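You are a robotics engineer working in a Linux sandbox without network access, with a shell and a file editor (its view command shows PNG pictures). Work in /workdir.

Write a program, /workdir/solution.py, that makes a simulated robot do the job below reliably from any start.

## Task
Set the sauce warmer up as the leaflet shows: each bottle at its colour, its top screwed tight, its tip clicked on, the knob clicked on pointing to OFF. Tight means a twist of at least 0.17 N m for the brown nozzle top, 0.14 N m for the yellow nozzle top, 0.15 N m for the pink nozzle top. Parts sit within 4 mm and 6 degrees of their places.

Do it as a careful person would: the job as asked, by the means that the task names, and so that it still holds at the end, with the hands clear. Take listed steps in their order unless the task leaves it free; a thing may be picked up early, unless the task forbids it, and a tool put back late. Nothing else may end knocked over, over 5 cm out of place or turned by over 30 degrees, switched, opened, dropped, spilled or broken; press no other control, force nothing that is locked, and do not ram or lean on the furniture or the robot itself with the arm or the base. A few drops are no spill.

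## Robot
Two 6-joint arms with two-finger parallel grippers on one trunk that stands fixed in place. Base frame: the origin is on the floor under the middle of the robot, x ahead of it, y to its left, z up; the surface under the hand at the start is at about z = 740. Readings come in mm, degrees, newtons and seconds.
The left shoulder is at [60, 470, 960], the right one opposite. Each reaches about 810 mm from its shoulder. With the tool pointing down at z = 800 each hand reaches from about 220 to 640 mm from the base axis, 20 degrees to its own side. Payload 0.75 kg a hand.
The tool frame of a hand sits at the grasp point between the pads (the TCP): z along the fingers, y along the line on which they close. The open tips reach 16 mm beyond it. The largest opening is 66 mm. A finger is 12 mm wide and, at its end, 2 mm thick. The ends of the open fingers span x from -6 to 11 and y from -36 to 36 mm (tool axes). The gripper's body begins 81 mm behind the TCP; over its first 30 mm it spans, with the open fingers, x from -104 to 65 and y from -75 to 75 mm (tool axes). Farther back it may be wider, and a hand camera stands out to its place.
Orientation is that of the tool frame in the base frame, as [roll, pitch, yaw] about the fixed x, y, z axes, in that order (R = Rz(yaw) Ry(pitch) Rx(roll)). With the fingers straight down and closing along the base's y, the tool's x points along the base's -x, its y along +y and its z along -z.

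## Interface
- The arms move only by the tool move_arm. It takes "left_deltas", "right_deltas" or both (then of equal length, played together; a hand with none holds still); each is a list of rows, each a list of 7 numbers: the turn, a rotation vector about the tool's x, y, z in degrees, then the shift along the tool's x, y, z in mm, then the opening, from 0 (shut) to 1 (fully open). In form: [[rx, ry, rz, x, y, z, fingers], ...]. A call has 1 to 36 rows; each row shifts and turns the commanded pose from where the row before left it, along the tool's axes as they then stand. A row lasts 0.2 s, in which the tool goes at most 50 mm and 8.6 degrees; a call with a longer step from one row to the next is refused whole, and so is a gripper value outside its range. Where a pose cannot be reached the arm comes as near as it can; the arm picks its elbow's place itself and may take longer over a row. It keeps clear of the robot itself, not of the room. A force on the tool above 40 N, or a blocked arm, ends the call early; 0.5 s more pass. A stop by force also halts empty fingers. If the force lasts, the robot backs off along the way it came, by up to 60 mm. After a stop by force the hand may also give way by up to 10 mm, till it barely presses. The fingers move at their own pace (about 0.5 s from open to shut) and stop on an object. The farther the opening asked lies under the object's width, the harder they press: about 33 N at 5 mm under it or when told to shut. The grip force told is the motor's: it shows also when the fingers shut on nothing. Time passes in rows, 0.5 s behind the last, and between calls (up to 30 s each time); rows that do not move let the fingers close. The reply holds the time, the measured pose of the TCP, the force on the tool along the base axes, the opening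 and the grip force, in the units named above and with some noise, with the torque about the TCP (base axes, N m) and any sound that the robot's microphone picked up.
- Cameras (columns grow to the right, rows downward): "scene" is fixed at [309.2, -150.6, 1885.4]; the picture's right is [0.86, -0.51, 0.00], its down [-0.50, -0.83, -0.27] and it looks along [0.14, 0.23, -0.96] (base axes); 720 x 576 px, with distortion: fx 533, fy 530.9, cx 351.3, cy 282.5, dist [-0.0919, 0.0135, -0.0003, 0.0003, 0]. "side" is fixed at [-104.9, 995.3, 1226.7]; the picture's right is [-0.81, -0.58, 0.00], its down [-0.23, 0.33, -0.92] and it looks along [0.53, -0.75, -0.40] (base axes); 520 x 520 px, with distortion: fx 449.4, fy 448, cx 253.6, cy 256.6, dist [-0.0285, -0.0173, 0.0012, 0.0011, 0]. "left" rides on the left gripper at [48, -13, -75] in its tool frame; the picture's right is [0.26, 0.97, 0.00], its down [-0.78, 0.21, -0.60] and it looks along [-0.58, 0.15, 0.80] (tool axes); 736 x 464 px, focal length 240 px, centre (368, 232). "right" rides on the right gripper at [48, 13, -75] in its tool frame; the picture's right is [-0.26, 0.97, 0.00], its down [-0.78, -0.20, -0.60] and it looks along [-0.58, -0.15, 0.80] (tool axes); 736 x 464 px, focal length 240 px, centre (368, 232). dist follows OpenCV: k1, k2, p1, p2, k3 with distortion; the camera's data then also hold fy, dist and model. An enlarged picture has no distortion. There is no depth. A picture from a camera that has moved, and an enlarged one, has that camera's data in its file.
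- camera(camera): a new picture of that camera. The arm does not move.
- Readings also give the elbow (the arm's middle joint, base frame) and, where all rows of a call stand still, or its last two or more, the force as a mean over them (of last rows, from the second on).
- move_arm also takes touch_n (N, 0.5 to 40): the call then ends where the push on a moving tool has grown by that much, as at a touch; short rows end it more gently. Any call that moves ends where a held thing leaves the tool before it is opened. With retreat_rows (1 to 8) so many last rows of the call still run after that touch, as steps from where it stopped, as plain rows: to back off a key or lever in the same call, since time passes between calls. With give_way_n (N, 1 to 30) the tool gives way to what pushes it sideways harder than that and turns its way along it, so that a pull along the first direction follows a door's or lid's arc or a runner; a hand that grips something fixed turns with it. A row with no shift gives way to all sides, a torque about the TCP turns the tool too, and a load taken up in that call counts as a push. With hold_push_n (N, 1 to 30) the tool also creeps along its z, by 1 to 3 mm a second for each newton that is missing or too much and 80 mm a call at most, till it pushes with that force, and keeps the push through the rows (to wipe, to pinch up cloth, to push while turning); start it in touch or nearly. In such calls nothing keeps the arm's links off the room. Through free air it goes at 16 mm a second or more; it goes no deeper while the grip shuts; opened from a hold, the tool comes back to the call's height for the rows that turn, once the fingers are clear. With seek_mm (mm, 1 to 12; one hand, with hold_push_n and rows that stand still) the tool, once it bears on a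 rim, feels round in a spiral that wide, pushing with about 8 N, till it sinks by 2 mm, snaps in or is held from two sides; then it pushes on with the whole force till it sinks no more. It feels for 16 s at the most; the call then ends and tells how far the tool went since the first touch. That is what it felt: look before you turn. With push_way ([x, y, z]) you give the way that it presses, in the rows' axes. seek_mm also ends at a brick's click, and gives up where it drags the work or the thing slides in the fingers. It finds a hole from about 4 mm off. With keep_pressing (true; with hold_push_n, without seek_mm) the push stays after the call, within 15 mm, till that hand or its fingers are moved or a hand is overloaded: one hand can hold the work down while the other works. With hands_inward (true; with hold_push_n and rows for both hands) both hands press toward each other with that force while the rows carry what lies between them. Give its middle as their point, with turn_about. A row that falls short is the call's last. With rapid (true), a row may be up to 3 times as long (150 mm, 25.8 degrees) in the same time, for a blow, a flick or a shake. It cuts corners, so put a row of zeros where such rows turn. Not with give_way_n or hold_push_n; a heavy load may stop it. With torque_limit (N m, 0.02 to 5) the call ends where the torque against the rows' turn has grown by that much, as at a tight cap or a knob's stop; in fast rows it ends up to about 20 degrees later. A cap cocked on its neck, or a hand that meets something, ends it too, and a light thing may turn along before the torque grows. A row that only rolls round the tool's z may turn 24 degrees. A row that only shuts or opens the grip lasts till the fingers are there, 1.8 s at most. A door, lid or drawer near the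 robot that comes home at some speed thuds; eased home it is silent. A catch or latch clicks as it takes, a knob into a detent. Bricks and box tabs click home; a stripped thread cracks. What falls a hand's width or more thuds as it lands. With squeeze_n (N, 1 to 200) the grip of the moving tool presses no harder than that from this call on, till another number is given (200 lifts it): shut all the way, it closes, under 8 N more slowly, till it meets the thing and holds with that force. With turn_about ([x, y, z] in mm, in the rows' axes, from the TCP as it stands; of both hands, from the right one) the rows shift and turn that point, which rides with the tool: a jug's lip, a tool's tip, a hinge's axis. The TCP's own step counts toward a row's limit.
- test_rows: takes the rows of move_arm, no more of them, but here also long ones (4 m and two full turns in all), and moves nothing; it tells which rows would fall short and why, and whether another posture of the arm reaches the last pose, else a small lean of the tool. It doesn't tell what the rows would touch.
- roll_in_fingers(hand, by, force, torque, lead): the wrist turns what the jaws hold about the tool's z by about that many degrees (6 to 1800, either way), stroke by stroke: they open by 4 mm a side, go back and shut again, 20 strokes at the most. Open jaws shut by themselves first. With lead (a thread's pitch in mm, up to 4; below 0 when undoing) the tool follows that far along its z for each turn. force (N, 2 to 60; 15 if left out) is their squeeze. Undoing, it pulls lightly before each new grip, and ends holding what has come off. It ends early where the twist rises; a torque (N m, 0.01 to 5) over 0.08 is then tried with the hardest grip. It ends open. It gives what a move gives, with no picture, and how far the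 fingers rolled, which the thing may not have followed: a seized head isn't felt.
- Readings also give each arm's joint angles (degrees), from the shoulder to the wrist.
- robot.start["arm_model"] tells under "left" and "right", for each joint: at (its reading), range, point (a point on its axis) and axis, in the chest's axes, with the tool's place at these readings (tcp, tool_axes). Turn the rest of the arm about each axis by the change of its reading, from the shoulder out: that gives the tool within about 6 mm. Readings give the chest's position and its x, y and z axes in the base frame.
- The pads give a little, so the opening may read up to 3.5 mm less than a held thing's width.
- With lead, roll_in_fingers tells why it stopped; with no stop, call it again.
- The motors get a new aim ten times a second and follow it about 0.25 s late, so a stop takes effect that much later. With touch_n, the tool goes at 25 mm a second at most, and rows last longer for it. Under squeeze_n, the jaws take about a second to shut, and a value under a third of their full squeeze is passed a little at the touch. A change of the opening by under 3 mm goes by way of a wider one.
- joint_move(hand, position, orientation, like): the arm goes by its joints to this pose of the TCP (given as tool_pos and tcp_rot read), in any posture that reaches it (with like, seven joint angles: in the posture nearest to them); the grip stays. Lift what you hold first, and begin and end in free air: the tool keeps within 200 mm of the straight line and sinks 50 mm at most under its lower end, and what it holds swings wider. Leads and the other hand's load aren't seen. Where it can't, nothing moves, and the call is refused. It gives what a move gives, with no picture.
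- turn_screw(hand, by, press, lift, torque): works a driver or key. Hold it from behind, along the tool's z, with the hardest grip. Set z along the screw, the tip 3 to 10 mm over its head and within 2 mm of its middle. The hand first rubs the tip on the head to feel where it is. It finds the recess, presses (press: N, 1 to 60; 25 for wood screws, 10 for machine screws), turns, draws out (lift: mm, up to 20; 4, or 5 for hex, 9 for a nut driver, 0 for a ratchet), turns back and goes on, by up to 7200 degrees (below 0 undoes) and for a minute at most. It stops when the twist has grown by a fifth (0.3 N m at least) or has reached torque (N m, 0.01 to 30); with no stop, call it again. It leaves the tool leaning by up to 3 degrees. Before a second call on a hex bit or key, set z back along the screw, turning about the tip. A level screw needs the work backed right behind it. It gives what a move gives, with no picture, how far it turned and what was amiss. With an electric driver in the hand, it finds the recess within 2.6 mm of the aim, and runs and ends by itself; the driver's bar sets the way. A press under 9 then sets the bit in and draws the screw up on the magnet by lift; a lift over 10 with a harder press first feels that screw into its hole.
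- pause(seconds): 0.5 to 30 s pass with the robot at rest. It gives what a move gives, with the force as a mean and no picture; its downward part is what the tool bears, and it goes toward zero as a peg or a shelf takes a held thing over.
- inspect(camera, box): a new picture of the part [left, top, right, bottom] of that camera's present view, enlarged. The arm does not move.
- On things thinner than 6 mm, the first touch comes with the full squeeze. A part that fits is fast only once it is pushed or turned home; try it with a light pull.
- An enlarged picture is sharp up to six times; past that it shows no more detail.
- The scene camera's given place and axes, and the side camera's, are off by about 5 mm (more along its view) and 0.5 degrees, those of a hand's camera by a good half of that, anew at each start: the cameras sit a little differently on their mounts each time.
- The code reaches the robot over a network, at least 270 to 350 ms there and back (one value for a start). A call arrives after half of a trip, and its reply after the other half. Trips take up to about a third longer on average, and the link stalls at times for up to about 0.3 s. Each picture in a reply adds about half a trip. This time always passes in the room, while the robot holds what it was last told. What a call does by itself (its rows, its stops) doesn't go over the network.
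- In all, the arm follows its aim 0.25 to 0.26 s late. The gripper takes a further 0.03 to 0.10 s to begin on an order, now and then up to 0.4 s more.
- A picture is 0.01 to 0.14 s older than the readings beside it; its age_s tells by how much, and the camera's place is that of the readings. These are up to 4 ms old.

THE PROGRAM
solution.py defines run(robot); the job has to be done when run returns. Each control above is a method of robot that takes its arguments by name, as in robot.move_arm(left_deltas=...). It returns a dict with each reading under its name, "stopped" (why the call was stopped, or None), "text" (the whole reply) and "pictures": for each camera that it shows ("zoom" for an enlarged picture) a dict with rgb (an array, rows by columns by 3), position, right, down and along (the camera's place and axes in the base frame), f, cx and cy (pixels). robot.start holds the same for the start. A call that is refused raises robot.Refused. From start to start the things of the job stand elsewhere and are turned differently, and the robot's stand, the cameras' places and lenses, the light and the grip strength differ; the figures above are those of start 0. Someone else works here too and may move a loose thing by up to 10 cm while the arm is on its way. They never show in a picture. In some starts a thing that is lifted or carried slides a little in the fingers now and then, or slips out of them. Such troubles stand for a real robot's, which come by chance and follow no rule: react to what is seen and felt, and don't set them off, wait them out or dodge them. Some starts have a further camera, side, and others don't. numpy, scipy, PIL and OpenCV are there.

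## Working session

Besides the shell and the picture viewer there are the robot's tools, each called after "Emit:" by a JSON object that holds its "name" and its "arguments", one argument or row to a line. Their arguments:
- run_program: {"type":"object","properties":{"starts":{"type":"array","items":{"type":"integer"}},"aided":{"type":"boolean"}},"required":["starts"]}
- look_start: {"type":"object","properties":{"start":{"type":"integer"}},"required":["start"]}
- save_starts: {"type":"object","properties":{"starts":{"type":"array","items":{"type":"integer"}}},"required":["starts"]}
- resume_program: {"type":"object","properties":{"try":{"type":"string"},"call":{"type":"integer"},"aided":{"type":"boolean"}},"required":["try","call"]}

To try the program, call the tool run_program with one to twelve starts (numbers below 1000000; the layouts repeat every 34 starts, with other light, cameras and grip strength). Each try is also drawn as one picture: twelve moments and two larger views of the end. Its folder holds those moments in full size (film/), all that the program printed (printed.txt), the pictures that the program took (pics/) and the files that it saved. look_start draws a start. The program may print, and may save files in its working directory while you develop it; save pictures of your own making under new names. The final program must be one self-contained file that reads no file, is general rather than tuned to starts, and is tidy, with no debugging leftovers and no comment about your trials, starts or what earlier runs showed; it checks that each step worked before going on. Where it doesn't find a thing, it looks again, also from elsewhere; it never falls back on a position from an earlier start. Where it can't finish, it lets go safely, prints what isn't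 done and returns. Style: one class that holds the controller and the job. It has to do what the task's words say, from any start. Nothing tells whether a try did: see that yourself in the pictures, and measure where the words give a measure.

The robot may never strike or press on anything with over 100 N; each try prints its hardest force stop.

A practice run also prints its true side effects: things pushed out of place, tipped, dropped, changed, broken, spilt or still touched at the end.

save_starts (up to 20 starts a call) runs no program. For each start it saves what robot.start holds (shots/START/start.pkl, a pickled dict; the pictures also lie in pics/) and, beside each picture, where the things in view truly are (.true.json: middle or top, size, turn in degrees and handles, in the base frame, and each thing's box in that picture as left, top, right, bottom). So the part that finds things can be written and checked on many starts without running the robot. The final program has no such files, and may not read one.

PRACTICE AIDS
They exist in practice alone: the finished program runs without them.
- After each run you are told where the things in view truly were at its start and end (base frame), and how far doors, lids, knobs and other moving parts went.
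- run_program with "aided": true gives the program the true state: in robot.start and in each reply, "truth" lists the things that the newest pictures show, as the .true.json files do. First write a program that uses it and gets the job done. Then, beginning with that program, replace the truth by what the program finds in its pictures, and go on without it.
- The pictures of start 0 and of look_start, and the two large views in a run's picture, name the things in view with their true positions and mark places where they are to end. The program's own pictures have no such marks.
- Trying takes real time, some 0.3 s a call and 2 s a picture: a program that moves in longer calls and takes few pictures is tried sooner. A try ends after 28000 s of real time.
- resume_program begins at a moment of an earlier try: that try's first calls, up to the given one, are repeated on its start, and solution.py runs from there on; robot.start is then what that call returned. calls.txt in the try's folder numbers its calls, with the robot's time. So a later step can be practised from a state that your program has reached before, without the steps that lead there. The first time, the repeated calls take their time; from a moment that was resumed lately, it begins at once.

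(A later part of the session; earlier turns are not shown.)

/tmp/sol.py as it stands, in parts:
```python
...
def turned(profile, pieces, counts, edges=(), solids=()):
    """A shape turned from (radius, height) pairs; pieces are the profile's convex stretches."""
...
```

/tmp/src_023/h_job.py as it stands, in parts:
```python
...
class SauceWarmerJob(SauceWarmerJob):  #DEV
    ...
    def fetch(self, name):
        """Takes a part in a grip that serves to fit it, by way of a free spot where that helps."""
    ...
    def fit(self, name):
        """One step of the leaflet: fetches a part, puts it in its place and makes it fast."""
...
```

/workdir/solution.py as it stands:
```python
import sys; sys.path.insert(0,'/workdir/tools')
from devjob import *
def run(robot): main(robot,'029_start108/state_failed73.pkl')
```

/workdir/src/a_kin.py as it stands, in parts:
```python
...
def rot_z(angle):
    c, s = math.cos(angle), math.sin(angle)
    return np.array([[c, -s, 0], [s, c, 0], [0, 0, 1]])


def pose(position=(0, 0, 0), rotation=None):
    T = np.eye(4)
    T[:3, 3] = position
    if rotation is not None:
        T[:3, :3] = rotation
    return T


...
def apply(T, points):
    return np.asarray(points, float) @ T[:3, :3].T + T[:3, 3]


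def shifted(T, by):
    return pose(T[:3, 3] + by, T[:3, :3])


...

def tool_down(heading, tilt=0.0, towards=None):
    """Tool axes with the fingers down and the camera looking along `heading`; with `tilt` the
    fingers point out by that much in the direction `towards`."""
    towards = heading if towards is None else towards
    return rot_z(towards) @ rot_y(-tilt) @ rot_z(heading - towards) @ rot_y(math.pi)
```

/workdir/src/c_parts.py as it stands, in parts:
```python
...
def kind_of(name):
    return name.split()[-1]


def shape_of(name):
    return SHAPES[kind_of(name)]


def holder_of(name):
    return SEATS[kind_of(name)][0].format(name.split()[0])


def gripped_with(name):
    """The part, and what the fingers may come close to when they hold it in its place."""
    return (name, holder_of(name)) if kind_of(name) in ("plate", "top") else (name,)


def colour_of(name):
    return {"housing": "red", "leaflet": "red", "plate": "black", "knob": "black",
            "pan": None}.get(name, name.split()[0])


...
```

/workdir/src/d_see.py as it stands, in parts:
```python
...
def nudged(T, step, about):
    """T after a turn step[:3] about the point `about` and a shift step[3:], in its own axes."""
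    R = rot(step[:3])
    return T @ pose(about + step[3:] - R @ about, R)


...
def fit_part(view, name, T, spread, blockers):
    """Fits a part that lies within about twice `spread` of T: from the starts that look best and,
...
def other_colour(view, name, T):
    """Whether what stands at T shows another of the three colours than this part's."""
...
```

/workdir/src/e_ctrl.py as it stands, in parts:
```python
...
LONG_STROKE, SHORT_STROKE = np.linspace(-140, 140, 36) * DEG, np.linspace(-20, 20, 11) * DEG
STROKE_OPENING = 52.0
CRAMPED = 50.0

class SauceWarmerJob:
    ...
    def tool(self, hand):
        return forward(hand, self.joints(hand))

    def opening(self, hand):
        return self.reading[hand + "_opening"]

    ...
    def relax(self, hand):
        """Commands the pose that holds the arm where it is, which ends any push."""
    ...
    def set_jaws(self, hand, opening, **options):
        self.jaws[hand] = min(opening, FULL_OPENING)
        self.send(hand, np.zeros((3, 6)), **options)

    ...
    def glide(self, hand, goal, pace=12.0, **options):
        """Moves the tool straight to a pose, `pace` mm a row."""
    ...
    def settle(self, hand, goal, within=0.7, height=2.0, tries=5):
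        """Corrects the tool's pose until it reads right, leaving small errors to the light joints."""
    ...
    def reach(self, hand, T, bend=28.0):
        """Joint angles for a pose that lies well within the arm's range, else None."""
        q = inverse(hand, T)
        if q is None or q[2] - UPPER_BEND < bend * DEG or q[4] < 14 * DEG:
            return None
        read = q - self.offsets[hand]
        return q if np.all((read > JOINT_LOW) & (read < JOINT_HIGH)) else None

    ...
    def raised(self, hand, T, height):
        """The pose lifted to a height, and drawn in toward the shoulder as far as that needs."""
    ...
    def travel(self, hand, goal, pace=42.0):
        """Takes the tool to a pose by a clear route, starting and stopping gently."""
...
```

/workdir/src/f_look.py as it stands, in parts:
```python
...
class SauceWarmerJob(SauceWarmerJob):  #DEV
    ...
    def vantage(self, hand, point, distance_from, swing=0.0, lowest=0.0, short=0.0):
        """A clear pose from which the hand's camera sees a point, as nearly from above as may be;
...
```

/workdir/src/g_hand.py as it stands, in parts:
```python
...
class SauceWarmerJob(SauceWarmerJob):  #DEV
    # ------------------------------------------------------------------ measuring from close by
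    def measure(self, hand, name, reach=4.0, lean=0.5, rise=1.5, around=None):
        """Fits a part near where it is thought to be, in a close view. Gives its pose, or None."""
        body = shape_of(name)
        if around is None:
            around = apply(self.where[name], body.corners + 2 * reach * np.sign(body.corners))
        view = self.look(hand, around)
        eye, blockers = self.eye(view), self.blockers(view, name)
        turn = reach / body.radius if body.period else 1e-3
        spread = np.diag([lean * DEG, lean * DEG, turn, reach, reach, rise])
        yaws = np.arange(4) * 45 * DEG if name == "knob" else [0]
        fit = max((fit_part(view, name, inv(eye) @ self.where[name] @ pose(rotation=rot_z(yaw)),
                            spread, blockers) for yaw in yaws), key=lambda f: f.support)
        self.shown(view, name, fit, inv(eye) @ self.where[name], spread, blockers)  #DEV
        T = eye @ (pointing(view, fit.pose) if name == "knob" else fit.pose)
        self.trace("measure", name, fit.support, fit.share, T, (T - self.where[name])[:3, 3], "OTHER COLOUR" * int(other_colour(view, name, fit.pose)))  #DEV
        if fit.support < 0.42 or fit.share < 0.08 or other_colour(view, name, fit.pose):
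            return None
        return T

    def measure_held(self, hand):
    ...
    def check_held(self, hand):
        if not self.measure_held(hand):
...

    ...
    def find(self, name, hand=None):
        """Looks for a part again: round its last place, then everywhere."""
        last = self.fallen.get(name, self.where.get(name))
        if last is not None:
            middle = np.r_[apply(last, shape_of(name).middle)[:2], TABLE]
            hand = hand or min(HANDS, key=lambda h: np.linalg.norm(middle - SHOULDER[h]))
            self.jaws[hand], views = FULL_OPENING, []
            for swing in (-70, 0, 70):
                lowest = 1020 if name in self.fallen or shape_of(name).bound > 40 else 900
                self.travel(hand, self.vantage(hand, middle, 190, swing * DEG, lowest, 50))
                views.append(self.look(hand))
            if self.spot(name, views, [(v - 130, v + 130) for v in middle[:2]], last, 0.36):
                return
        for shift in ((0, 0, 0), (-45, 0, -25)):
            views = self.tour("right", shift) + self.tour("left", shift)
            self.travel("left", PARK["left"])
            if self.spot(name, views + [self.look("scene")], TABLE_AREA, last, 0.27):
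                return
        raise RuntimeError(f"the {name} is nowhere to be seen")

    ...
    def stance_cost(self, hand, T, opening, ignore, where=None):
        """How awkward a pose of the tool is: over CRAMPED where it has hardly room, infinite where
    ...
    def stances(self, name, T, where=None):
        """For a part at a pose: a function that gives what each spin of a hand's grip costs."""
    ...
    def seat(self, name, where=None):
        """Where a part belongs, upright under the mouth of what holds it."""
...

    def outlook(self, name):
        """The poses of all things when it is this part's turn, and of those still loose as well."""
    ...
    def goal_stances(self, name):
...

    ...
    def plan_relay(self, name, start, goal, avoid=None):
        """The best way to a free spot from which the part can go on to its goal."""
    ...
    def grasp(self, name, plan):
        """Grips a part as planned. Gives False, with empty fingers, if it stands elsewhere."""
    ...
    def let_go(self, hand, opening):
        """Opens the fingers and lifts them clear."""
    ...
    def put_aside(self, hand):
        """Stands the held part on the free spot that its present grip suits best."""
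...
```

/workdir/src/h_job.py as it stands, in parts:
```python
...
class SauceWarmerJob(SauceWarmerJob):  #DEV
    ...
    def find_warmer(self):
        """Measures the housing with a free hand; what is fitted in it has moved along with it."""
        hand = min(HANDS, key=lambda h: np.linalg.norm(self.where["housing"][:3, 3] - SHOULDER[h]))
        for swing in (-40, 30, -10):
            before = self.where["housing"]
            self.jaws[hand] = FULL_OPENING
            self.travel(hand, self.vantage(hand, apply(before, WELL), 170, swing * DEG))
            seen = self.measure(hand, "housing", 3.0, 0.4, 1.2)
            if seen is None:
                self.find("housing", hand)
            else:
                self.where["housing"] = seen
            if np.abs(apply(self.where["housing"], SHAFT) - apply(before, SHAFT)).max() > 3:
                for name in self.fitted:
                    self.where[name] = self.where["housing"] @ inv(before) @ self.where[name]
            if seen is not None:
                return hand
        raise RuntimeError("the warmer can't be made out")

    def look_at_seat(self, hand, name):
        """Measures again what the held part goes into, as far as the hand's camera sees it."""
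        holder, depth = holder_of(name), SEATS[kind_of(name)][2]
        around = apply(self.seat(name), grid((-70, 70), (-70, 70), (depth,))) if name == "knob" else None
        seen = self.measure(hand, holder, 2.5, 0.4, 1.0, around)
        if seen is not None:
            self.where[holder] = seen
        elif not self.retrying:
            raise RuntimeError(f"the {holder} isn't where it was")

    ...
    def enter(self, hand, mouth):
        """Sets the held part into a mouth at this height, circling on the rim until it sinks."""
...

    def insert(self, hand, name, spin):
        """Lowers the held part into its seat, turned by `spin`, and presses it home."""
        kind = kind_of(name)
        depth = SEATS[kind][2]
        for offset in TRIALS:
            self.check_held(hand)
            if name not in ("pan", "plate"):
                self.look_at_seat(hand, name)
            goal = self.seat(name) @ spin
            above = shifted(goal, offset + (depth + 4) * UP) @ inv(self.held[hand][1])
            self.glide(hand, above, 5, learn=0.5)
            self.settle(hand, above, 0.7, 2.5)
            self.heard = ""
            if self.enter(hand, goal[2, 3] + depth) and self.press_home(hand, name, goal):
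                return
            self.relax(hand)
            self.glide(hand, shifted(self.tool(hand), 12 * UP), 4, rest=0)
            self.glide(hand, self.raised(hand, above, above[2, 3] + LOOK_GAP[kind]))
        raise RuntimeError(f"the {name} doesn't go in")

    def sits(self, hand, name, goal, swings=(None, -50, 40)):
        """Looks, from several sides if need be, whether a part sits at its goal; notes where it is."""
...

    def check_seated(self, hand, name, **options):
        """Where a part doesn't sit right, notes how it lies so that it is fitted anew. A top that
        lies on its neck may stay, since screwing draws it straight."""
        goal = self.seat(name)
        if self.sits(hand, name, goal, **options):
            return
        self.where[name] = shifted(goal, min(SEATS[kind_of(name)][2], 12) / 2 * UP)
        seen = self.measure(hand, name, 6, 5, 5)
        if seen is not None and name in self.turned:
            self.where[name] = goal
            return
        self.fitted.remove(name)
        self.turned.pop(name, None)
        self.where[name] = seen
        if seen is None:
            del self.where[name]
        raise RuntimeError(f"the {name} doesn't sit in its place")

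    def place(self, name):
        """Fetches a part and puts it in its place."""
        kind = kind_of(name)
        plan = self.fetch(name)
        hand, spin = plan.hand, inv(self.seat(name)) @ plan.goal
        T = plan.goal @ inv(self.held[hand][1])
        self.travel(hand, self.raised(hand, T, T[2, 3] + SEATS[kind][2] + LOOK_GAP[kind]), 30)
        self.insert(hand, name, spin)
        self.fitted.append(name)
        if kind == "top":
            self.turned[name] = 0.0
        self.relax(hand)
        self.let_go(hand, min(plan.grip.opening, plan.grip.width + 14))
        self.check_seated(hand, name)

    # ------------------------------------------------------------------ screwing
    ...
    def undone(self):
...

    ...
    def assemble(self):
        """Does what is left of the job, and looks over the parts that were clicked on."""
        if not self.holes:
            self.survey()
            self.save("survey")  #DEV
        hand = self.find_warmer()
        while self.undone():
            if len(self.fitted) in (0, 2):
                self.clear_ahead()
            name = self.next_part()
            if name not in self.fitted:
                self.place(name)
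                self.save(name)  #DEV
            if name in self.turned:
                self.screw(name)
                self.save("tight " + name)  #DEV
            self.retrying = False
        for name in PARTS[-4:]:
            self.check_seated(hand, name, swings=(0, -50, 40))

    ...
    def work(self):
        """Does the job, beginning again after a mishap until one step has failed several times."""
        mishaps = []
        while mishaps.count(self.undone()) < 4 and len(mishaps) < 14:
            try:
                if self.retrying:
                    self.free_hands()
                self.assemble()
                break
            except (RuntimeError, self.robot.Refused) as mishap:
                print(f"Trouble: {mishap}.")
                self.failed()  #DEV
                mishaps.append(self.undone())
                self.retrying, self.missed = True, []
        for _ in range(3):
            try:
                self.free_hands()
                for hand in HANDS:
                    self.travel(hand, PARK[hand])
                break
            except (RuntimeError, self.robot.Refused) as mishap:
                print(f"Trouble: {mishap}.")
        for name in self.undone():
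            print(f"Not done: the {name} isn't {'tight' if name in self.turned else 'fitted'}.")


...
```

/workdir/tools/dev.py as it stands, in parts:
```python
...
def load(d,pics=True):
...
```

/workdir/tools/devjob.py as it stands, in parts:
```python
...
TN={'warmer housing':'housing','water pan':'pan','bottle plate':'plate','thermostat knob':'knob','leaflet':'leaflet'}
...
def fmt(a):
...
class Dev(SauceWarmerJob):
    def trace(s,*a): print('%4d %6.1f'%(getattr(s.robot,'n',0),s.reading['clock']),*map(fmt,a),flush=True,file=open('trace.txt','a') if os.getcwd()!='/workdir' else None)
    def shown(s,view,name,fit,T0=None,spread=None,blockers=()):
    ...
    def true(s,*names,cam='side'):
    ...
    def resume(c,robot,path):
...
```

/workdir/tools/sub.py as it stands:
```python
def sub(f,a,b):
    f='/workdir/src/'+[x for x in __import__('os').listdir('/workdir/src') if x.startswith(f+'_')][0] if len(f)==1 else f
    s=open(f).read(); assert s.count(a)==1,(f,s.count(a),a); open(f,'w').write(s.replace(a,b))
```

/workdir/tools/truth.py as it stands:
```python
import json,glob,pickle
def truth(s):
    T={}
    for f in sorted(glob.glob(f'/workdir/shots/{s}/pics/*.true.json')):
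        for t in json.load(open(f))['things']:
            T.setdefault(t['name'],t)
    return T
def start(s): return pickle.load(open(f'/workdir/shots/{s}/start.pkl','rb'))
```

```bash
cd /workdir && tools/tr.sh 031_start108 512 590 "XX" | cut -c1-170; cat > tools/calls.py <<'E'
import sys; sys.path.insert(0,'/workdir/tools')
from devjob import *
run,a,b=sys.argv[1],int(sys.argv[2]),int(sys.argv[3]);off=int(sys.argv[4]) if len(sys.argv)>4 else 0
L=[x for x in load('/workdir/runs/'+run,False) if x[0]!='note']
for i in range(a,b+1):
    n,k,r=L[i-off]
    h='left' if 'left_deltas' in k or k.get('hand')=='left' else 'right' if 'right_deltas' in k or k.get('hand') else None
    if not h: continue
    rows=np.array(k.get(h+'_deltas',[[0]*7]))
    print(i,n[:5],h[0],len(rows),fmt(rows[:,3:6].sum(0)),r[h+'_tool_pos'],'F',r[h+'_wrist_force'],'q',r[h+'_joint angles'],(r['stopped'] or '')[11:50])
E
python3 tools/calls.py 031_start108 209 223 73; cat tools/tr.sh
```

```text
512 measure yellow top 0.79 1.00 <494.9 131.1 898.3 y-86.2 t0.1> [2.2 -1.8 -1.0] 
512 seated yellow top [2.3 -1.9 -1.0] -0.91 -0.00
512 SAVED tight yellow top
512 plan pink top 6.88 right True <-1.7 6.2 23.5 y105.0 t38.0> <496.7 63.7 904.5 y123.8 t0.0>
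515 measure pink top 0.52 0.99 <320.2 -295.1 738.4 y0.0 t0.2> [-0.4 -0.0 -1.6] 
516 settle [-0.81 -1.01 1.01] [-0.25 -0.01 0.30]
517 settle [-0.08 -0.46 0.11] [-0.10 -0.13 0.25]
518 shut 38.90 32.90 [0.28 1.25 -0.12]
520 held pink top 0.65 0.88 [0.1 -0.2 -1.6] [0.09 0.90 -0.01] 38.90
522 held pink top 0.70 0.89 [0.28 0.10 -0.21] [-0.41 0.27 0.04] 38.90
523 measure pink bottle 0.82 0.74 <497.6 62.1 763.8 y-86.2 t0.1> [0.9 -1.5 0.7] 
524 settle [-4.2 2.3 3.2] [0.40 -0.22 0.62]
525 settle [-1.5 2.1 2.6] [0.20 -0.11 0.35]
526 settle [0.78 -0.06 -1.03] [0.22 0.03 -0.04]
527 settle [-0.7 -1.1 -7.6] [-0.29 0.39 -0.38]
528 settle [-1.7 -0.2 1.8] [0.29 -0.08 0.07]
529 settle [0.4 0.4 3.2] [0.81 -0.42 0.21]
531 held pink top 0.68 0.89 [0.22 0.07 -0.29] [0.03 0.20 -0.00] 38.90
531 sunk -1.3 off [-0.   0.1] <493.4 58.1 935.3 y-131.3 t38.4> F [-14.5 -17.5 0.3] Mz 0.005 op 38.90
533 held pink top 0.69 0.89 [0.07 0.06 -0.16] [-0.07 0.09 0.01] 38.90
533 sunk -1.3 off [-0.2 -1.9] <493.3 56.0 935.3 y-131.2 t38.6> F [3.9 5.6 8.0] Mz -0.032 op 38.90
535 held pink top 0.67 0.89 [-0.03 -0.03 0.03] [0.07 0.03 -0.01] 38.90
535 sunk -2.7 off [ 2.5 -3.1] <495.9 55.1 936.5 y-130.9 t38.5> F [-3.0 -2.4 3.7] Mz 0.012 op 38.90
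537 held pink top 0.67 0.89 [-0.00 0.00 0.03] [-0.03 -0.02 0.00] 38.90
537 sunk 2.0 off [ 1.2 -6.1] <494.8 52.2 931.7 y-131.2 t37.7> F [-2.8 -1.5 2.6] Mz 0.010 op 38.90
539 held pink top 0.65 0.89 [-0.09 -0.02 0.12] [-0.2 -2.5 0.0] 38.60
539 sunk 3.4 off [ 0.5 -3.5] <493.7 54.4 930.8 y-131.4 t37.6> F [-11.9 -11.1 1.5] Mz 0.031 op 38.60
543 held pink top 0.68 0.89 [0.06 -0.04 -0.26] [0.31 1.17 -0.03] 38.60
544 measure pink bottle 0.10 0.72 <498.7 62.3 763.8 y-86.2 t0.0> [1.14 0.19 -0.00] 
544 FAILED look_at_seat:32 < insert:86 < place:144 < assemble:257 < work:290 the pink bottle isn't where it was
544 SAVED failed544
546 held pink top 0.68 0.89 [-0.02 0.01 0.09] [0.01 0.15 -0.00] 38.60
547 STOP 10 the held thing lef
547 LOST pink top <396.4 -7.5 910.7 y173.2 t12.7>
547 FAILED lose:97 < send:110 < follow:132 < travel:272 < set_down:249 < put_aside:269 < free_hands:277 < work:289 the pink top slipped out of the right hand
547 SAVED failed547
553 measure housing 0.57 0.50 <488.7 101.6 740.1 y-86.2 t0.1> [-0.24 -0.18 0.67] 
561 TRUE pink top [499.0, 72.0, 927.0] y157.0 t0
561 search pink top 0.12 <267.9 19.5 740.0 y0.0 t0.0>
561 search fallen pink top 0.57 <488.3 64.0 909.4 y-140.0 t2.5>
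561 plan pink top 3.21 left True <-0.4 -1.6 23.4 y-105.0 t16.0> <497.3 62.1 905.2 y-131.2 t0.0>
564 measure pink top 0.47 1.00 <493.0 69.5 906.1 y-140.0 t2.6> [4.8 5.5 -3.3] 
565 settle [0.48 0.36 0.26] [0.14 -0.50 0.02]
566 settle [-0.01 0.11 -0.34] [0.26 -0.12 0.27]
567 shut 38.90 32.80 [-0.19 -0.21 0.54]
569 held pink top 0.66 0.87 [0.7 -0.2 1.8] [0.8 -2.3 -0.0] 38.90
571 held pink top 0.69 0.87 [-0.08 0.02 0.17] [-0.01 -0.29 -0.00] 38.90
572 measure pink bottle 0.08 0.62 <494.7 61.7 763.6 y-86.2 t0.2> [-2.8 -0.5 -0.1] 
573 settle [0.35 -1.43 -0.27] [0.04 -0.37 -0.13]
574 settle [0.7 -0.5 2.0] [-0.15 -0.47 -0.11]
575 settle [-0.0 -0.0 3.5] [-0.06 -0.26 0.16]
576 settle [0.2 -1.2 2.0] [-0.37 -0.30 0.17]
577 settle [0.2 0.8 -2.3] [0.09 -0.12 0.25]
578 settle [0.4 0.5 -2.7] [0.01 -0.21 0.26]
580 held pink top 0.65 0.87 [0.03 -0.05 -0.20] [-0.18 0.43 0.01] 38.90
580 sunk 6.0 off [-1.9  0.6] <495.5 62.9 931.7 y123.7 t12.2> F [-15.1 13.9 -3.5] Mz -0.019 op 38.90
581 home [-2.   0.2 -0.7] <495.5 62.5 930.4 y123.8 t12.1> F [0.8 -0.8 9.6] Mz 0.054 op 38.90
587 measure pink top 0.70 1.00 <494.2 63.2 904.5 y-86.2 t0.5> [-3.1 1.1 -0.6] 
587 seated pink top [-2.9 1.0 -0.6] -0.47 -0.00
587 SAVED pink top
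587 stroke left 16 11 <0.8 -3.5 22.9 y-77.0 t16.0> <-0.8 -1.6 22.5 y-117.0 t8.0>
588 THREAD 0 bottle yaw -168 [500.0, 66.0, 927.0] 1
209 move_ r 6 [-15.4 1.5 -24.6] [499.7, -287.2, 877.9] F [-0.5, -1.3, -8.5] q [23.9, 15.2, 0.0, 113.2, -9.1, 20.1, 18.0] 
211 move_ r 21 [-214.7 295.0 -0.2] [482.3, 42.2, 990.6] F [13.6, 14.9, 1.8] q [47.9, 47.1, 0.0, 35.8, 9.8, 65.3, -16.7] 
214 move_ r 6 [7.2 -2.4 37.2] [487.9, 56.0, 989.6] F [-14.1, -15.8, 0.9] q [48.2, 54.4, 0.0, 22.2, 9.7, 70.9, -16.1] 
215 move_ r 3 [-2.4 -3.8 19.4] [493.6, 69.7, 986.5] F [6.5, 8.6, 14.6] q [48.6, 57.5, 0.0, 18.1, 9.7, 68.7, -16.0] 
216 move_ r 3 [2.6 -3.3 4.7] [495.1, 70.5, 985.5] F [-21.0, -18.4, 6.3] q [48.6, 57.6, 0.0, 18.2, 9.6, 68.2, -16.0] 
217 move_ r 3 [0.8 -4.6 -0.5] [496.3, 68.4, 979.4] F [1.4, 2.6, -1.1] q [48.5, 57.7, 0.0, 18.8, 9.2, 68.1, -16.2] row 3 (right hand): the force on the to
218 joint r 1 [0.00 0.00 0.00] [495.5, 70.1, 984.3] F [5.7, 8.9, 7.0] q [48.7, 57.5, 0.0, 18.6, 9.2, 67.9, -16.1] 
219 move_ r 7 [32.4 0.7 39.0] [494.0, 69.0, 985.0] F [6.5, 8.8, 3.8] q [48.7, 57.8, 0.0, 17.6, 9.1, 69.1, -16.4] row 3 (right hand): the force on the to
221 joint r 1 [0.00 0.00 0.00] [491.4, 67.5, 985.1] F [-17.1, -17.8, -4.9] q [48.8, 57.4, 0.0, 18.1, 9.2, 69.7, -16.9] ght hand): the force on the tool passed
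222 move_ r 1 [12.7 1.1 11.9] [486.8, 68.4, 981.8] F [9.5, 12.4, 5.1] q [49.1, 57.6, 0.0, 18.0, 9.3, 70.6, -17.6] row 1 (right hand): the force on the to
223 joint r 1 [0.00 0.00 0.00] [486.4, 65.9, 983.7] F [-15.9, -15.0, -1.4] q [49.0, 57.3, 0.0, 18.0, 9.2, 71.3, -17.4] 
#!/bin/bash
# tr.sh RUN from to [exclude-regex]
awk -v a=${2:-0} -v b=${3:-99999} '$1+0>=a && $1+0<=b' /workdir/runs/$1/trace.txt | grep -Ev "${4:-search|settle|NOTE out}" | sed -E 's/^ *([0-9]+) +[0-9.]+ +/\1 /; s/NOTE stopped in row ([0-9]+) \(\w+ hand\): (.{18}).*/STOP \1 \2/; s/ op (\S+) .*/ op \1/' | cut -c1-170
```

```bash
cd /workdir && sed -n 1,48p src/a_kin.py | grep -E "^[A-Z_]+.*=" ; cat > tools/moves.py <<'E'
"""when things truly moved (aided runs): moves.py RUN offset names..."""
import sys; sys.path.insert(0,'/workdir/tools')
from devjob import *
run,off=sys.argv[1],int(sys.argv[2]);last={}
for i,(n,k,r) in enumerate(x for x in load('/workdir/runs/'+run,False) if x[0]!='note'):
    for t in r.get('truth') or []:
        m=TN.get(t['name'])
        if m in sys.argv[3:]:
            v=np.r_[t['centre'],t['tilt']]
            if m not in last or abs(v-last[m][0]).max()>2.5: print(i+off,'(after %s)'%(last[m][1] if m in last else ''),m,t['centre'],t['tilt']);last[m]=[v,i+off]
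            last[m][1]=i+off
E
python3 tools/moves.py 031_start108 73 "brown bottle" "pink bottle" plate pan "yellow bottle" | awk '$1>260'
```

```text
HANDS = ("left", "right")
SHOULDER = {"left": np.array([60.0, 470.0, 960.0]), "right": np.array([60.0, -470.0, 960.0])}
UPPER_ARM, UPPER_BEND, FOREARM, HAND_LENGTH = 305.85, math.radians(11.23), 300.0, 199.8
JOINT_LOW = np.radians([-170, -100, 6, -170, -100, -170])
JOINT_HIGH = np.radians([170, 69, 172, 170, 123, 170])
FULL_OPENING = 66.0
UP = np.array([0.0, 0.0, 1.0])
DEG = math.pi / 180
349 (after 348) brown bottle [492.0, 207.0, 838.0] 0
406 (after 405) yellow bottle [496.0, 138.0, 839.0] 1
436 (after 435) yellow bottle [501.0, 135.0, 839.0] 3
447 (after 446) yellow bottle [500.0, 137.0, 838.0] 0
456 (after 455) yellow bottle [499.0, 134.0, 838.0] 0
481 (after 480) yellow bottle [499.0, 137.0, 838.0] 0
507 (after 506) yellow bottle [500.0, 134.0, 838.0] 0
536 (after 535) pink bottle [503.0, 64.0, 840.0] 3
538 (after 537) pink bottle [507.0, 65.0, 841.0] 2
541 (after 540) pink bottle [504.0, 63.0, 842.0] 2
542 (after 541) pink bottle [504.0, 67.0, 920.0] 2
547 (after 546) plate [489.0, 141.0, 857.0] 5
547 (after 546) brown bottle [483.0, 212.0, 841.0] 23
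547 (after 546) yellow bottle [490.0, 140.0, 839.0] 0
547 (after 546) pink bottle [499.0, 72.0, 838.0] 0
568 (after 567) plate [486.0, 143.0, 857.0] 7
568 (after 567) brown bottle [480.0, 214.0, 841.0] 25
568 (after 567) yellow bottle [488.0, 142.0, 839.0] 3
568 (after 567) pink bottle [496.0, 73.0, 852.0] 0
570 (after 569) pink bottle [496.0, 74.0, 916.0] 1
573 (after 572) plate [490.0, 137.0, 856.0] 2
573 (after 572) brown bottle [483.0, 208.0, 842.0] 19
573 (after 572) yellow bottle [490.0, 139.0, 839.0] 1
573 (after 572) pink bottle [501.0, 67.0, 851.0] 1
575 (after 574) pink bottle [502.0, 65.0, 848.0] 1
577 (after 576) pink bottle [502.0, 65.0, 853.0] 1
579 (after 578) pink bottle [499.0, 67.0, 840.0] 3
599 (after 598) pink bottle [502.0, 67.0, 839.0] 1
614 (after 613) pink bottle [499.0, 66.0, 839.0] 1
649 (after 648) plate [497.0, 140.0, 856.0] 2
649 (after 648) brown bottle [494.0, 212.0, 841.0] 10
649 (after 648) yellow bottle [495.0, 140.0, 840.0] 3
649 (after 648) pink bottle [504.0, 71.0, 838.0] 1
657 (after 656) plate [498.0, 135.0, 851.0] 0
657 (after 656) brown bottle [495.0, 206.0, 841.0] 12
657 (after 656) yellow bottle [497.0, 135.0, 840.0] 3
657 (after 656) pink bottle [503.0, 62.0, 839.0] 2
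672 (after 671) pink bottle [502.0, 65.0, 838.0] 1
673 (after 672) yellow bottle [497.0, 138.0, 839.0] 2
673 (after 672) pink bottle [503.0, 68.0, 838.0] 0
681 (after 680) pink bottle [499.0, 64.0, 838.0] 0
688 (after 687) pink bottle [501.0, 67.0, 840.0] 1
697 (after 696) brown bottle [492.0, 209.0, 842.0] 12
719 (after 718) plate [496.0, 138.0, 851.0] 0
```

```bash
cd /workdir && python3 - <<'E'
import sys; sys.path.insert(0,'tools')
from sub import sub
sub('g','''    def stance_cost(self, hand, T, opening, ignore, where=None):
        """How awkward a pose of the tool is: over CRAMPED where it has hardly room, infinite where
        it has none or is out of reach."""
        q = self.reach(hand, T, 20)
        if q is None or self.reach(hand, shifted(T, 18 * UP), 12) is None:
            return np.inf
''','''    def stance_cost(self, hand, T, opening, ignore, where=None, depth=0.0):
        """How awkward a pose of the tool is, which may lie at some depth in a seat: over CRAMPED
        where it has hardly room, infinite where it has none or is out of reach."""
        q, above = self.reach(hand, T, 20), self.reach(hand, shifted(T, max(depth + 6, 18) * UP), 12)
        if q is None or above is None:
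            return np.inf
''')
sub('g','''        return ((12 / gap if gap > 2 else CRAMPED + 12 - 3 * gap) + 15 * abs(T[2, 1])
                + max(0, 42 - (q[2] - UPPER_BEND) / DEG) / 12 + (q[5] / 2) ** 2 + (q[3] / 1.5) ** 2)''',
'''        bends = (np.array([q[2], above[2]]) - UPPER_BEND) / DEG
        stretch = max(0, 42 - bends[0]) / 12 + bool(depth) * max(0, 34 - bends[1]) / 3
        return ((12 / gap if gap > 2 else CRAMPED + 12 - 3 * gap) + stretch + 15 * abs(T[2, 1])
                + (q[5] / 2) ** 2 + (q[3] / 1.5) ** 2)''')
sub('g','''    def stances(self, name, T, where=None):''','''    def stances(self, name, T, where=None, depth=0.0):''')
sub('g','''            return np.array([self.stance_cost(hand, T @ P, grip.opening, gripped_with(name), where)
''','''            return np.array([self.stance_cost(hand, T @ P, grip.opening, gripped_with(name), where, depth)
''')
sub('g','''    def goal_stances(self, name):
        where = self.outlook(name)
        return self.stances(name, self.seat(name, where), where)
''','''    def seat_stances(self, name, where=None):
        return self.stances(name, self.seat(name, where), where, SEATS[kind_of(name)][2])
''')
sub('g','self.plan_relay(name, start, self.goal_stances(name), avoid)','self.plan_relay(name, start, self.seat_stances(name, self.outlook(name)), avoid)')
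sub('g','''self.stances(name, self.where[name]), self.stances(name, self.seat(name))''','''self.stances(name, self.where[name]), self.seat_stances(name)''')
sub('g','(30 if relayed else 7)','(30 if relayed else 4.5)')
E
cp /tmp/pc1.txt /tmp/pc1.old; cp /tmp/pc2.txt /tmp/pc2.old
(python3 tools/plancheck.py $(seq 0 16) > /tmp/pc1.txt & python3 tools/plancheck.py $(seq 17 33) > /tmp/pc2.txt; wait); cat /tmp/pc1.txt /tmp/pc2.txt | sed -E 's/ >[a-z]+:[rl][0-9]\/[0-4]\b//g; s/ l0\/[12]\b//g; s/ l0\/5//'
```

```text
0 >bbo:r20/5 l40/7 l8/2 l5/2 >kkn:l0/8 l24/7 17s
1 >ybo:r12/3 >pbo:r20/5 l12/3 l30/4 >bti:r32/6 l10/3 l24/6 18s
2 >ybo:r12/3 >pbo:r40/7 l12/2 l12/3(l4,104;l4,40) l10/3 l32/7 21s
3 l0/4 >bbo:r30/5 l12/2 l12/2(l8,120;l4,40) >bti:r38/9 l16/3 r16/8 22s
4 >bbo:r30/6 >pbo:r12/4 l12/3 >ybo:r40/6 l6/2 l12/2(l8,120;l4,40) l5/2 l16/3 l24/7 20s
5 >bbo:r20/5 >ybo:r20/5 r30/4 l4/2 l5/3 l24/7 22s
6 l6/2 l20/3 l4/1 l16/3(l12,88;l12,40) >yti:r16/5 l5/2 l16/4 r32/7 19s
7 >bbo:r40/8 l12/2 r50/8 l8/2 l22/3(l22,104;l16,40) >yti:r10/4 l10/2 >pti:r16/6 l22/4 r32/9 19s
8 SLIDE[  0. -80.] >bti:l32/9 SLIDE[ 0. 80.] >ybo:r12/4 l6/2 r40/5 l4/2 r30/6(l22,120;l12,40) l22/4 l38/6 r16/7 21s
9 >bbo:r30/6 l12/3 >pbo:r12/4 l22/4 >pti:r22/5 l24/7 14s
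10 SLIDE[  0. -60.] >pti:l27/11 SLIDE[-0. 60.] l12/2 r30/4 l12/2(l4,104;l4,40) r22/4(l30,104;l22,40) l10/3 l27/5 r24/6 14s
11 SLIDE[-15. -60.] >pti:l22/9 SLIDE[15. 60.] l16/7 >ybo:r50/10 l40/8 l8/2 >pto:r22/5 l8/2 >bti:r22/5 l10/3 l24/6 14s
12 >bbo:r30/7 l30/6 >pbo:r12/3 l0/4 l22/4 l8/9 16s
13 >bbo:r30/5 >ybo:r60/10 >pbo:r40/9 l12/3 l30/4 l12/2(l12,136;l8,40) l16/3 l16/3 l32/10 12s
14 >bbo:r30/7 >ybo:r30/5 l6/2 >pbo:r6/5 l20/4 l12/2 l12/2(l12,120;l8,40) l5/2 l5/3 l16/3 l32/9 13s
15 >bbo:r20/4 >ybo:r40/9 l12/3 >pbo:r20/7 l20/4 >bto:r30/5 l4/1 l8/2 l16/3(l16,104;l12,40) l5/2 l10/3 l22/4 l32/8 15s
16 l0/4 l30/5 >pbo:r20/4 l6/2 l16/3 l4/1 l16/3 >yti:r22/5 >pti:r32/8 l10/2 l24/6 16s
17 l40/6 >bbo:r40/6 l16/3 l4/1 l4/1 >kkn:r0/7 l24/6 18s
18 SLIDE[-30. -20.] >pti:r38/13 SLIDE[30. 20.] l12/3 l12/3 l8/2 l12/3(l8,120;l4,40) l10/3 l27/4 r24/7 25s
19 >bbo:r30/6 l12/2 >ybo:r12/3 l8/2(l4,120;l4,40) l4/1 l4/1 l16/4 l24/7 17s
20 l40/7 >pbo:r30/7 l12/2 l22/4 l8/2 >yti:r10/4 l5/2 l22/4 l24/7 14s
21 >bbo:r20/4 l30/6 >pbo:r20/5 l22/4 l0/3 l10/3 l24/7 16s
22 >bbo:r12/4 l40/7 >pbo:r12/4 l6/2 l4/1 l16/3 l5/2 l24/7 13s
23 l0/6 r40/5 l12/3 l12/3(l8,120;l4,40) >yti:r22/6 l10/3 l16/4 bti? r24/9 19s
24 >ybo:l30/5 >yti:l0/6 >bbo:r40/6 >pbo:r20/4 l16/3 l22/4 l10/3 l0/3 >kkn:l0/7 l24/6 16s
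25 l16/6 l12/3 l40/7 >pbo:r20/4 l6/2 l12/2 l8/2 l5/2 l24/6 16s
26 l8/6 >bbo:r30/7 l40/7 >pbo:r20/4 >bto:r16/4 l8/2 l5/2 l5/2 l32/5 l24/8 18s
27 l0/4 >bbo:r20/5 l6/2 l12/2 >pbo:r30/6 l4/2 l32/5 l5/2 >pti:r16/5 l5/2 l24/6 18s
28 l0/4 r40/6 l16/3(l12,104;l8,40) l5/2 l16/3 r24/7 21s
29 >bbo:r30/6 l30/5 >pbo:r20/4 l8/3 l32/8 20s
30 l8/6 l6/2 >ybo:r20/5 l12/3 >pbo:r0/7 l20/7 l4/1 l12/2(l8,120;l4,32) l22/4(l22,88;l16,40) >bti:r32/7 l5/2 l16/3 >pti:r27/7 l22/4 r48/13 17s
31 SLIDE[-30. -60.] >bti:l16/7 >ybo:r12/5 >pti:r32/12 SLIDE[30. 60.] l0/4 >bbo:r20/5 l20/4 l4/2 l16/3(l12,104;l8,40) l5/2 l22/4 >kkn:l0/8 r24/6 23s
32 l40/8 >pbo:r50/9 l6/2 l12/3 >yto:r12/4 l4/1 >yti:r16/4 l5/2 l24/6 11s
33 >bbo:r12/3 >ybo:r12/4 l6/2 l12/3 l12/3(l12,136;l8,40) l5/2 l16/4 >kkn:r0/8 l24/6 21s
```

```bash
cd /workdir && python3 - <<'E'
import sys; sys.path.insert(0,'tools')
from sub import sub
sub('g','''    def measure(self, hand, name, reach=4.0, lean=0.5, rise=1.5, around=None):
        """Fits a part near where it is thought to be, in a close view. Gives its pose, or None."""
        body = shape_of(name)
        if around is None:
            around = apply(self.where[name], body.corners + 2 * reach * np.sign(body.corners))
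''','''    def sight(self, hand, name, near, reach=4.0, lean=0.5, rise=1.5, around=None):
        """Fits a part near a pose, in a close view. Gives how well it fits, and where."""
        body = shape_of(name)
        if around is None:
            around = apply(near, body.corners + 2 * reach * np.sign(body.corners))
''')
sub('g','''        fit = max((fit_part(view, name, inv(eye) @ self.where[name] @ pose(rotation=rot_z(yaw)),
                            spread, blockers) for yaw in yaws), key=lambda f: f.support)
        self.shown(view, name, fit, inv(eye) @ self.where[name], spread, blockers)  #DEV
''','''        fit = max((fit_part(view, name, inv(eye) @ near @ pose(rotation=rot_z(yaw)), spread, blockers)
                   for yaw in yaws), key=lambda f: f.support)
        self.shown(view, name, fit, inv(eye) @ near, spread, blockers)  #DEV
''')
sub('g','''(T - self.where[name])[:3, 3], "OTHER COLOUR" * int(other_colour(view, name, fit.pose)))  #DEV
        if fit.support < 0.42 or fit.share < 0.08 or other_colour(view, name, fit.pose):
            return None
        return T
''','''(T - near)[:3, 3], "OTHER COLOUR" * int(other_colour(view, name, fit.pose)))  #DEV
        return fit.support * (fit.share > 0.08 and not other_colour(view, name, fit.pose)), T

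    def measure(self, hand, name, *spread, around=None):
        """The pose of a part near where it is thought to be, or None if it isn't there."""
        support, T = self.sight(hand, name, self.where[name], *spread, around=around)
        return T if support > 0.42 else None
''')
sub('h','self.measure(hand, holder, 2.5, 0.4, 1.0, around)','self.measure(hand, holder, 2.5, 0.4, 1.0, around=around)')
sub('h','''    def insert(self, hand, name, spin):''','''    def has_caught(self, hand, name):
        """Whether a top, lifted a little, brings its bottle along: then it had entered after all."""
        bottle = holder_of(name)
        hanging = pose((self.tool(hand) @ self.held[hand][1])[:3, 3] - SEATS["top"][1])
        return self.sight(hand, bottle, hanging, 2.5)[0] > self.sight(hand, bottle, self.where[bottle], 2.5)[0]

    def insert(self, hand, name, spin):''')
sub('h','''            self.glide(hand, shifted(self.tool(hand), 12 * UP), 4, rest=0)
''','''            self.glide(hand, shifted(self.tool(hand), 20 * UP), 4)
            if kind == "top" and self.has_caught(hand, name):
                self.glide(hand, goal @ inv(self.held[hand][1]), 3)
                return
''')
sub('h','''    def check_seated(self, hand, name, **options):''','''    def stand_up(self, hand, colour):
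        """Looks whether a bottle has stuck aslant in its hole; if so, draws it upright and tells so."""
        stack = [name for name in PARTS if name in self.fitted and colour_of(name) == colour]
        name, upright = stack[:2][-1], self.seat(stack[0])
        heights = {part: (self.where[part] - self.where[stack[0]])[2, 3] * UP for part in stack}
        crown, goal = shape_of(name).height * UP, shifted(upright, heights[name])
        self.jaws[hand] = FULL_OPENING
        self.travel(hand, self.vantage(hand, apply(goal, crown), 90))
        support, seen = max((self.sight(hand, name, nudged(upright, [*lean, 0, 0, 0], 80 * UP)
                                        @ pose(heights[name]), 5, 2, 2) for lean in LEANS),
                            key=lambda pair: pair[0])
        if support < 0.42 or np.linalg.norm((apply(seen, crown) - apply(goal, crown))[:2]) < 9:
            return False
        for part in stack:
            self.where[part] = seen @ pose(heights[part] - heights[name])
        plan = self.plan(name, self.stances(name, seen), self.stances(name, goal, {name: goal}))
        if plan.cost < np.inf and self.grasp(name, plan):
            T = shifted(goal, 2 * UP) @ plan.take
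            self.glide(plan.hand, T, 3)
            self.settle(plan.hand, T, 1.3, 2.0, 3)
            self.relax(plan.hand)
            self.let_go(plan.hand, plan.grip.opening)
        for part in stack:
            self.where[part] = shifted(upright, heights[part])
        return True

    def check_seated(self, hand, name, **options):''')
sub('h','''        goal = self.seat(name)
        if self.sits(hand, name, goal, **options):
            return
''','''        for _ in range(3):
            goal = self.seat(name)
            if self.sits(hand, name, goal, **options):
                return
            if colour_of(name) not in COLOURS or not self.stand_up(hand, colour_of(name)):
                break
''')
sub('h','''        """Fetches a part and puts it in its place."""
        kind = kind_of(name)
        plan = self.fetch(name)
        hand, spin = plan.hand, inv(self.seat(name)) @ plan.goal
        T = plan.goal @ inv(self.held[hand][1])
        self.travel(hand, self.raised(hand, T, T[2, 3] + SEATS[kind][2] + LOOK_GAP[kind]), 30)
        self.insert(hand, name, spin)
        self.fitted.append(name)
        if kind == "top":
            self.turned[name] = 0.0
        self.relax(hand)
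        self.let_go(hand, min(plan.grip.opening, plan.grip.width + 14))
        self.check_seated(hand, name)
''','''        """Fetches a part and puts it in its place, unless a bottle or top has slipped right into it."""
        kind, hand = kind_of(name), nearest_hand(self.seat(name)[:3, 3])
        if name not in self.where:
            self.find(name)
        middle = shape_of(name).middle
        off = np.linalg.norm(apply(self.where[name], middle) - apply(self.seat(name), middle))
        if kind not in ("bottle", "top") or off > 13:
            plan = self.fetch(name)
            hand, T = plan.hand, plan.goal @ inv(self.held[plan.hand][1])
            self.travel(hand, self.raised(hand, T, T[2, 3] + SEATS[kind][2] + LOOK_GAP[kind]), 30)
            self.insert(hand, name, inv(self.seat(name)) @ plan.goal)
            self.relax(hand)
            self.let_go(hand, min(plan.grip.opening, plan.grip.width + 14), fitted=True)
        else:
            self.note_fitted(name)
        self.check_seated(hand, name)
''')
sub('h','''        hand = min(HANDS, key=lambda h: np.linalg.norm(self.where["housing"][:3, 3] - SHOULDER[h]))''','''        hand = nearest_hand(self.where["housing"][:3, 3])''')
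sub('g','''hand = hand or min(HANDS, key=lambda h: np.linalg.norm(middle - SHOULDER[h]))''','''hand = hand or nearest_hand(middle)''')
sub('a','''def tool_down(''','''def nearest_hand(point):
    return min(HANDS, key=lambda hand: np.linalg.norm(point - SHOULDER[hand]))


def tool_down(''')
sub('h','''            self.relax(hand)
            self.let_go(hand, min(plan.grip.opening, plan.grip.width + 14), fitted=True)
        else:
            self.note_fitted(name)
''','''        self.fitted.append(name)
        if kind == "top":
            self.turned[name] = 0.0
        if hand in self.held:
            self.relax(hand)
            self.let_go(hand, self.opening(hand) + 15)
''')
sub('h','''        hand = self.find_warmer()
        while self.undone():''','''        hand = self.find_warmer()
        for colour in COLOURS:
            if self.retrying and f"{colour} bottle" in self.fitted:
                self.stand_up(hand, colour)
        while self.undone():''')
sub('e','''STROKE_OPENING = 52.0
''','''LEANS = [0 * UP] + [rot_z(k * 60 * DEG)[:, 0] * 11 * DEG for k in range(6)]
STROKE_OPENING = 52.0
''')
E
grep -n "def stand_up" -A 26 src/h_job.py | head -5
```

```text
128:    def stand_up(self, hand, colour):
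129-        """Looks whether a bottle has stuck aslant in its hole; if so, draws it upright and tells so."""
130-        stack = [name for name in PARTS if name in self.fitted and colour_of(name) == colour]
131-        name, upright = stack[:2][-1], self.seat(stack[0])
132-        heights = {part: (self.where[part] - self.where[stack[0]])[2, 3] * UP for part in stack}
```

```bash
cd /workdir && python3 - <<'E'
import sys; sys.path.insert(0,'tools')
from sub import sub
sub('h','''        support, seen = max((self.sight(hand, name, nudged(upright, [*lean, 0, 0, 0], 80 * UP)
                                        @ pose(heights[name]), 5, 2, 2) for lean in LEANS),
                            key=lambda pair: pair[0])
''','''        support, seen = 0.0, None
        for lean in LEANS:
            if support < 0.65:
                near = nudged(upright, np.r_[lean, 0, 0, 0], 80 * UP) @ pose(heights[name])
                support, seen = max((support, seen), self.sight(hand, name, near, 5, 2, 2),
                                    key=lambda pair: pair[0])
''')
sub('h','''    def place(self, name):
        """Fetches a part and puts it in its place, unless a bottle or top has slipped right into it."""
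''','''    def stays(self, name, T):
        """Whether a bottle or top at this pose is so near its place that it mustn't be lifted off."""
        off = apply(T, shape_of(name).middle) - apply(self.seat(name), shape_of(name).middle)
        return kind_of(name) in ("bottle", "top") and np.linalg.norm(off) < 13

    def place(self, name):
        """Fetches a part and puts it in its place."""
''')
sub('h','''        middle = shape_of(name).middle
        off = np.linalg.norm(apply(self.where[name], middle) - apply(self.seat(name), middle))
        if kind not in ("bottle", "top") or off > 13:
''','''        if not self.stays(name, self.where[name]):
''')
sub('h','''            if "housing" not in self.where and hand in self.held:
                self.let_go(hand, GRIPS["housing"][0].opening)
            elif hand in self.held:
                self.put_aside(hand)
            else:
                self.set_jaws(hand, self.opening(hand) + 14)
                T = self.tool(hand)
                self.glide(hand, self.raised(hand, T, T[2, 3] + 50), 8)
''','''            name, grip = self.held.get(hand, (None, None))
            T = self.tool(hand)
            if name is None:
                self.set_jaws(hand, self.opening(hand) + 14)
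                self.glide(hand, self.raised(hand, T, T[2, 3] + 50), 8)
            elif name in self.fitted + ["housing"] or self.stays(name, T @ grip):
                self.let_go(hand, self.opening(hand) + 18)
            else:
                self.put_aside(hand)
''')
E
head -3 runs/031_start108/calls.txt; sed -n '261,263p' runs/031_start108/calls.txt; tail -1 runs/031_start108/calls.txt; grep "SAVED pink bottle" runs/031_start108/trace.txt
```

```text
1 1.1 s joint_move
2 5.3 s move_arm
3 6.3 s joint_move
261 533.8 s inspect
262 537.8 s move_arm
263 538.1 s inspect
1092 2099.2 s move_arm
 261  533.5 SAVED pink bottle
```

```bash
cd /workdir && cat > tools/t1.py <<'E'
import sys; sys.path.insert(0,'/workdir/tools')
from devjob import *
def catch(robot):
    j=Dev.resume(robot,'/workdir/runs/031_start108/state_pink_bottle.pkl')
    for name in ('yellow top','pink top','brown top'):
        plan=j.fetch(name);hand=plan.hand;T=plan.goal@inv(j.held[hand][1])
        j.travel(hand,j.raised(hand,T,T[2,3]+77),30);spin=inv(j.seat(name))@plan.goal
        j.check_held(hand);j.look_at_seat(hand,name);goal=j.seat(name)@spin
        above=shifted(goal,11*UP)@inv(j.held[hand][1]);j.glide(hand,above,5,learn=.5)
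        j.glide(hand,shifted(above,16*UP),4);j.trace('CAUGHT (no)',j.has_caught(hand,name))
        j.glide(hand,above,5);j.settle(hand,above,.7,2.5);j.heard=''
        j.trace('entered',j.enter(hand,goal[2,3]+7.2));j.relax(hand)
        j.glide(hand,shifted(j.tool(hand),20*UP),4);j.trace('CAUGHT (yes)',j.has_caught(hand,name));j.true(name,holder_of(name),cam=hand)
        j.glide(hand,goal@inv(j.held[hand][1]),3)
        j.fitted.append(name);j.turned[name]=0;j.relax(hand);j.let_go(hand,54);j.check_seated(hand,name);j.true(name,holder_of(name),cam=hand)
def run(robot):
    if robot.start['clock']<600: return catch(robot)
    j=Dev.resume(robot,'/workdir/runs/031_start108/state_tight_pink_top.pkl')
    for c in ('brown','brown','yellow'): j.trace('STAND',c,j.stand_up('left',c));j.true(c+' top',c+' bottle',cam='left')
E
printf "import sys; sys.path.insert(0,'/workdir/tools')\nfrom t1 import run\n" > solution.py
```

```text
(no output)
```

Emit:
{"name": "resume_program", "arguments": {
  "try": "031_start108",
  "call": 261,
  "aided": true
}}

```text
start 108: the program crashed; ended at 788 s after 127 calls; force stops 5, the hardest at 40 N; side effects: none; picture: runs/032_start108/film.png
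truly, at the start (base frame, mm): warmer housing middle [495.0, 105.0, 788.0], turned -86.0 degrees; water pan middle [557.0, 459.0, 782.0], turned 108.0 degrees; bottle plate middle [334.0, 323.0, 757.0], turned -93.0 degrees; brown squeeze bottle middle [639.0, -358.0, 814.0], turned 149.0 degrees; yellow squeeze bottle middle [528.0, -183.0, 814.0], turned -111.0 degrees; pink squeeze bottle middle [509.0, -287.0, 814.0], turned 41.0 degrees; brown nozzle top middle [414.0, -120.0, 761.0], turned -173.0 degrees; brown tip cap middle [607.0, -259.0, 749.0], turned 142.0 degrees; yellow nozzle top middle [431.0, -200.0, 761.0], turned 2.0 degrees; yellow tip cap middle [588.0, -152.0, 749.0], turned 177.0 degrees; pink nozzle top middle [327.0, -292.0, 761.0], turned 73.0 degrees; pink tip cap middle [274.0, 34.0, 749.0], turned -118.0 degrees; thermostat knob middle [305.0, 146.0, 753.0], turned -17.0 degrees
truly, at the end (base frame, mm): warmer housing middle [495.0, 105.0, 788.0], turned -86.0 degrees; water pan middle [499.0, 138.0, 802.0], turned 94.0 degrees; bottle plate middle [498.0, 128.0, 888.0], turned -86.0 degrees; brown squeeze bottle middle [494.0, 210.0, 838.0], turned 154.0 degrees; yellow squeeze bottle middle [498.0, 133.0, 840.0], turned -104.0 degrees; pink squeeze bottle middle [593.0, 32.0, 777.0], turned 7.0 degrees; brown nozzle top middle [414.0, -120.0, 761.0], turned -173.0 degrees; brown tip cap middle [607.0, -259.0, 749.0], turned 142.0 degrees; yellow nozzle top middle [299.0, -38.0, 761.0], turned -14.0 degrees; yellow tip cap middle [588.0, -152.0, 749.0], turned 177.0 degrees; pink nozzle top middle [327.0, -292.0, 761.0], turned 73.0 degrees; pink tip cap middle [274.0, 34.0, 749.0], turned -118.0 degrees; thermostat knob middle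 [305.0, 146.0, 753.0], turned -17.0 degrees; leaflet middle [701.0, 90.0, 873.0], turned -91.0 degrees
resumed /workdir/runs/031_start108/state_pink_bottle.pkl 532.8 533.5
Traceback (most recent call last):
  File "/workdir/tools/t1.py", line 17, in run
    if robot.start['clock']<600: return catch(robot)
                                        ~~~~~^^^^^^^
  File "/workdir/tools/t1.py", line 6, in catch
    plan=j.fetch(name);hand=plan.hand;T=plan.goal@inv(j.held[hand][1])
  File "/workdir/src/g_hand.py", line 406, in fetch
    raise RuntimeError(f"the {name} could not be picked up")
RuntimeError: the yellow top could not be picked up
```

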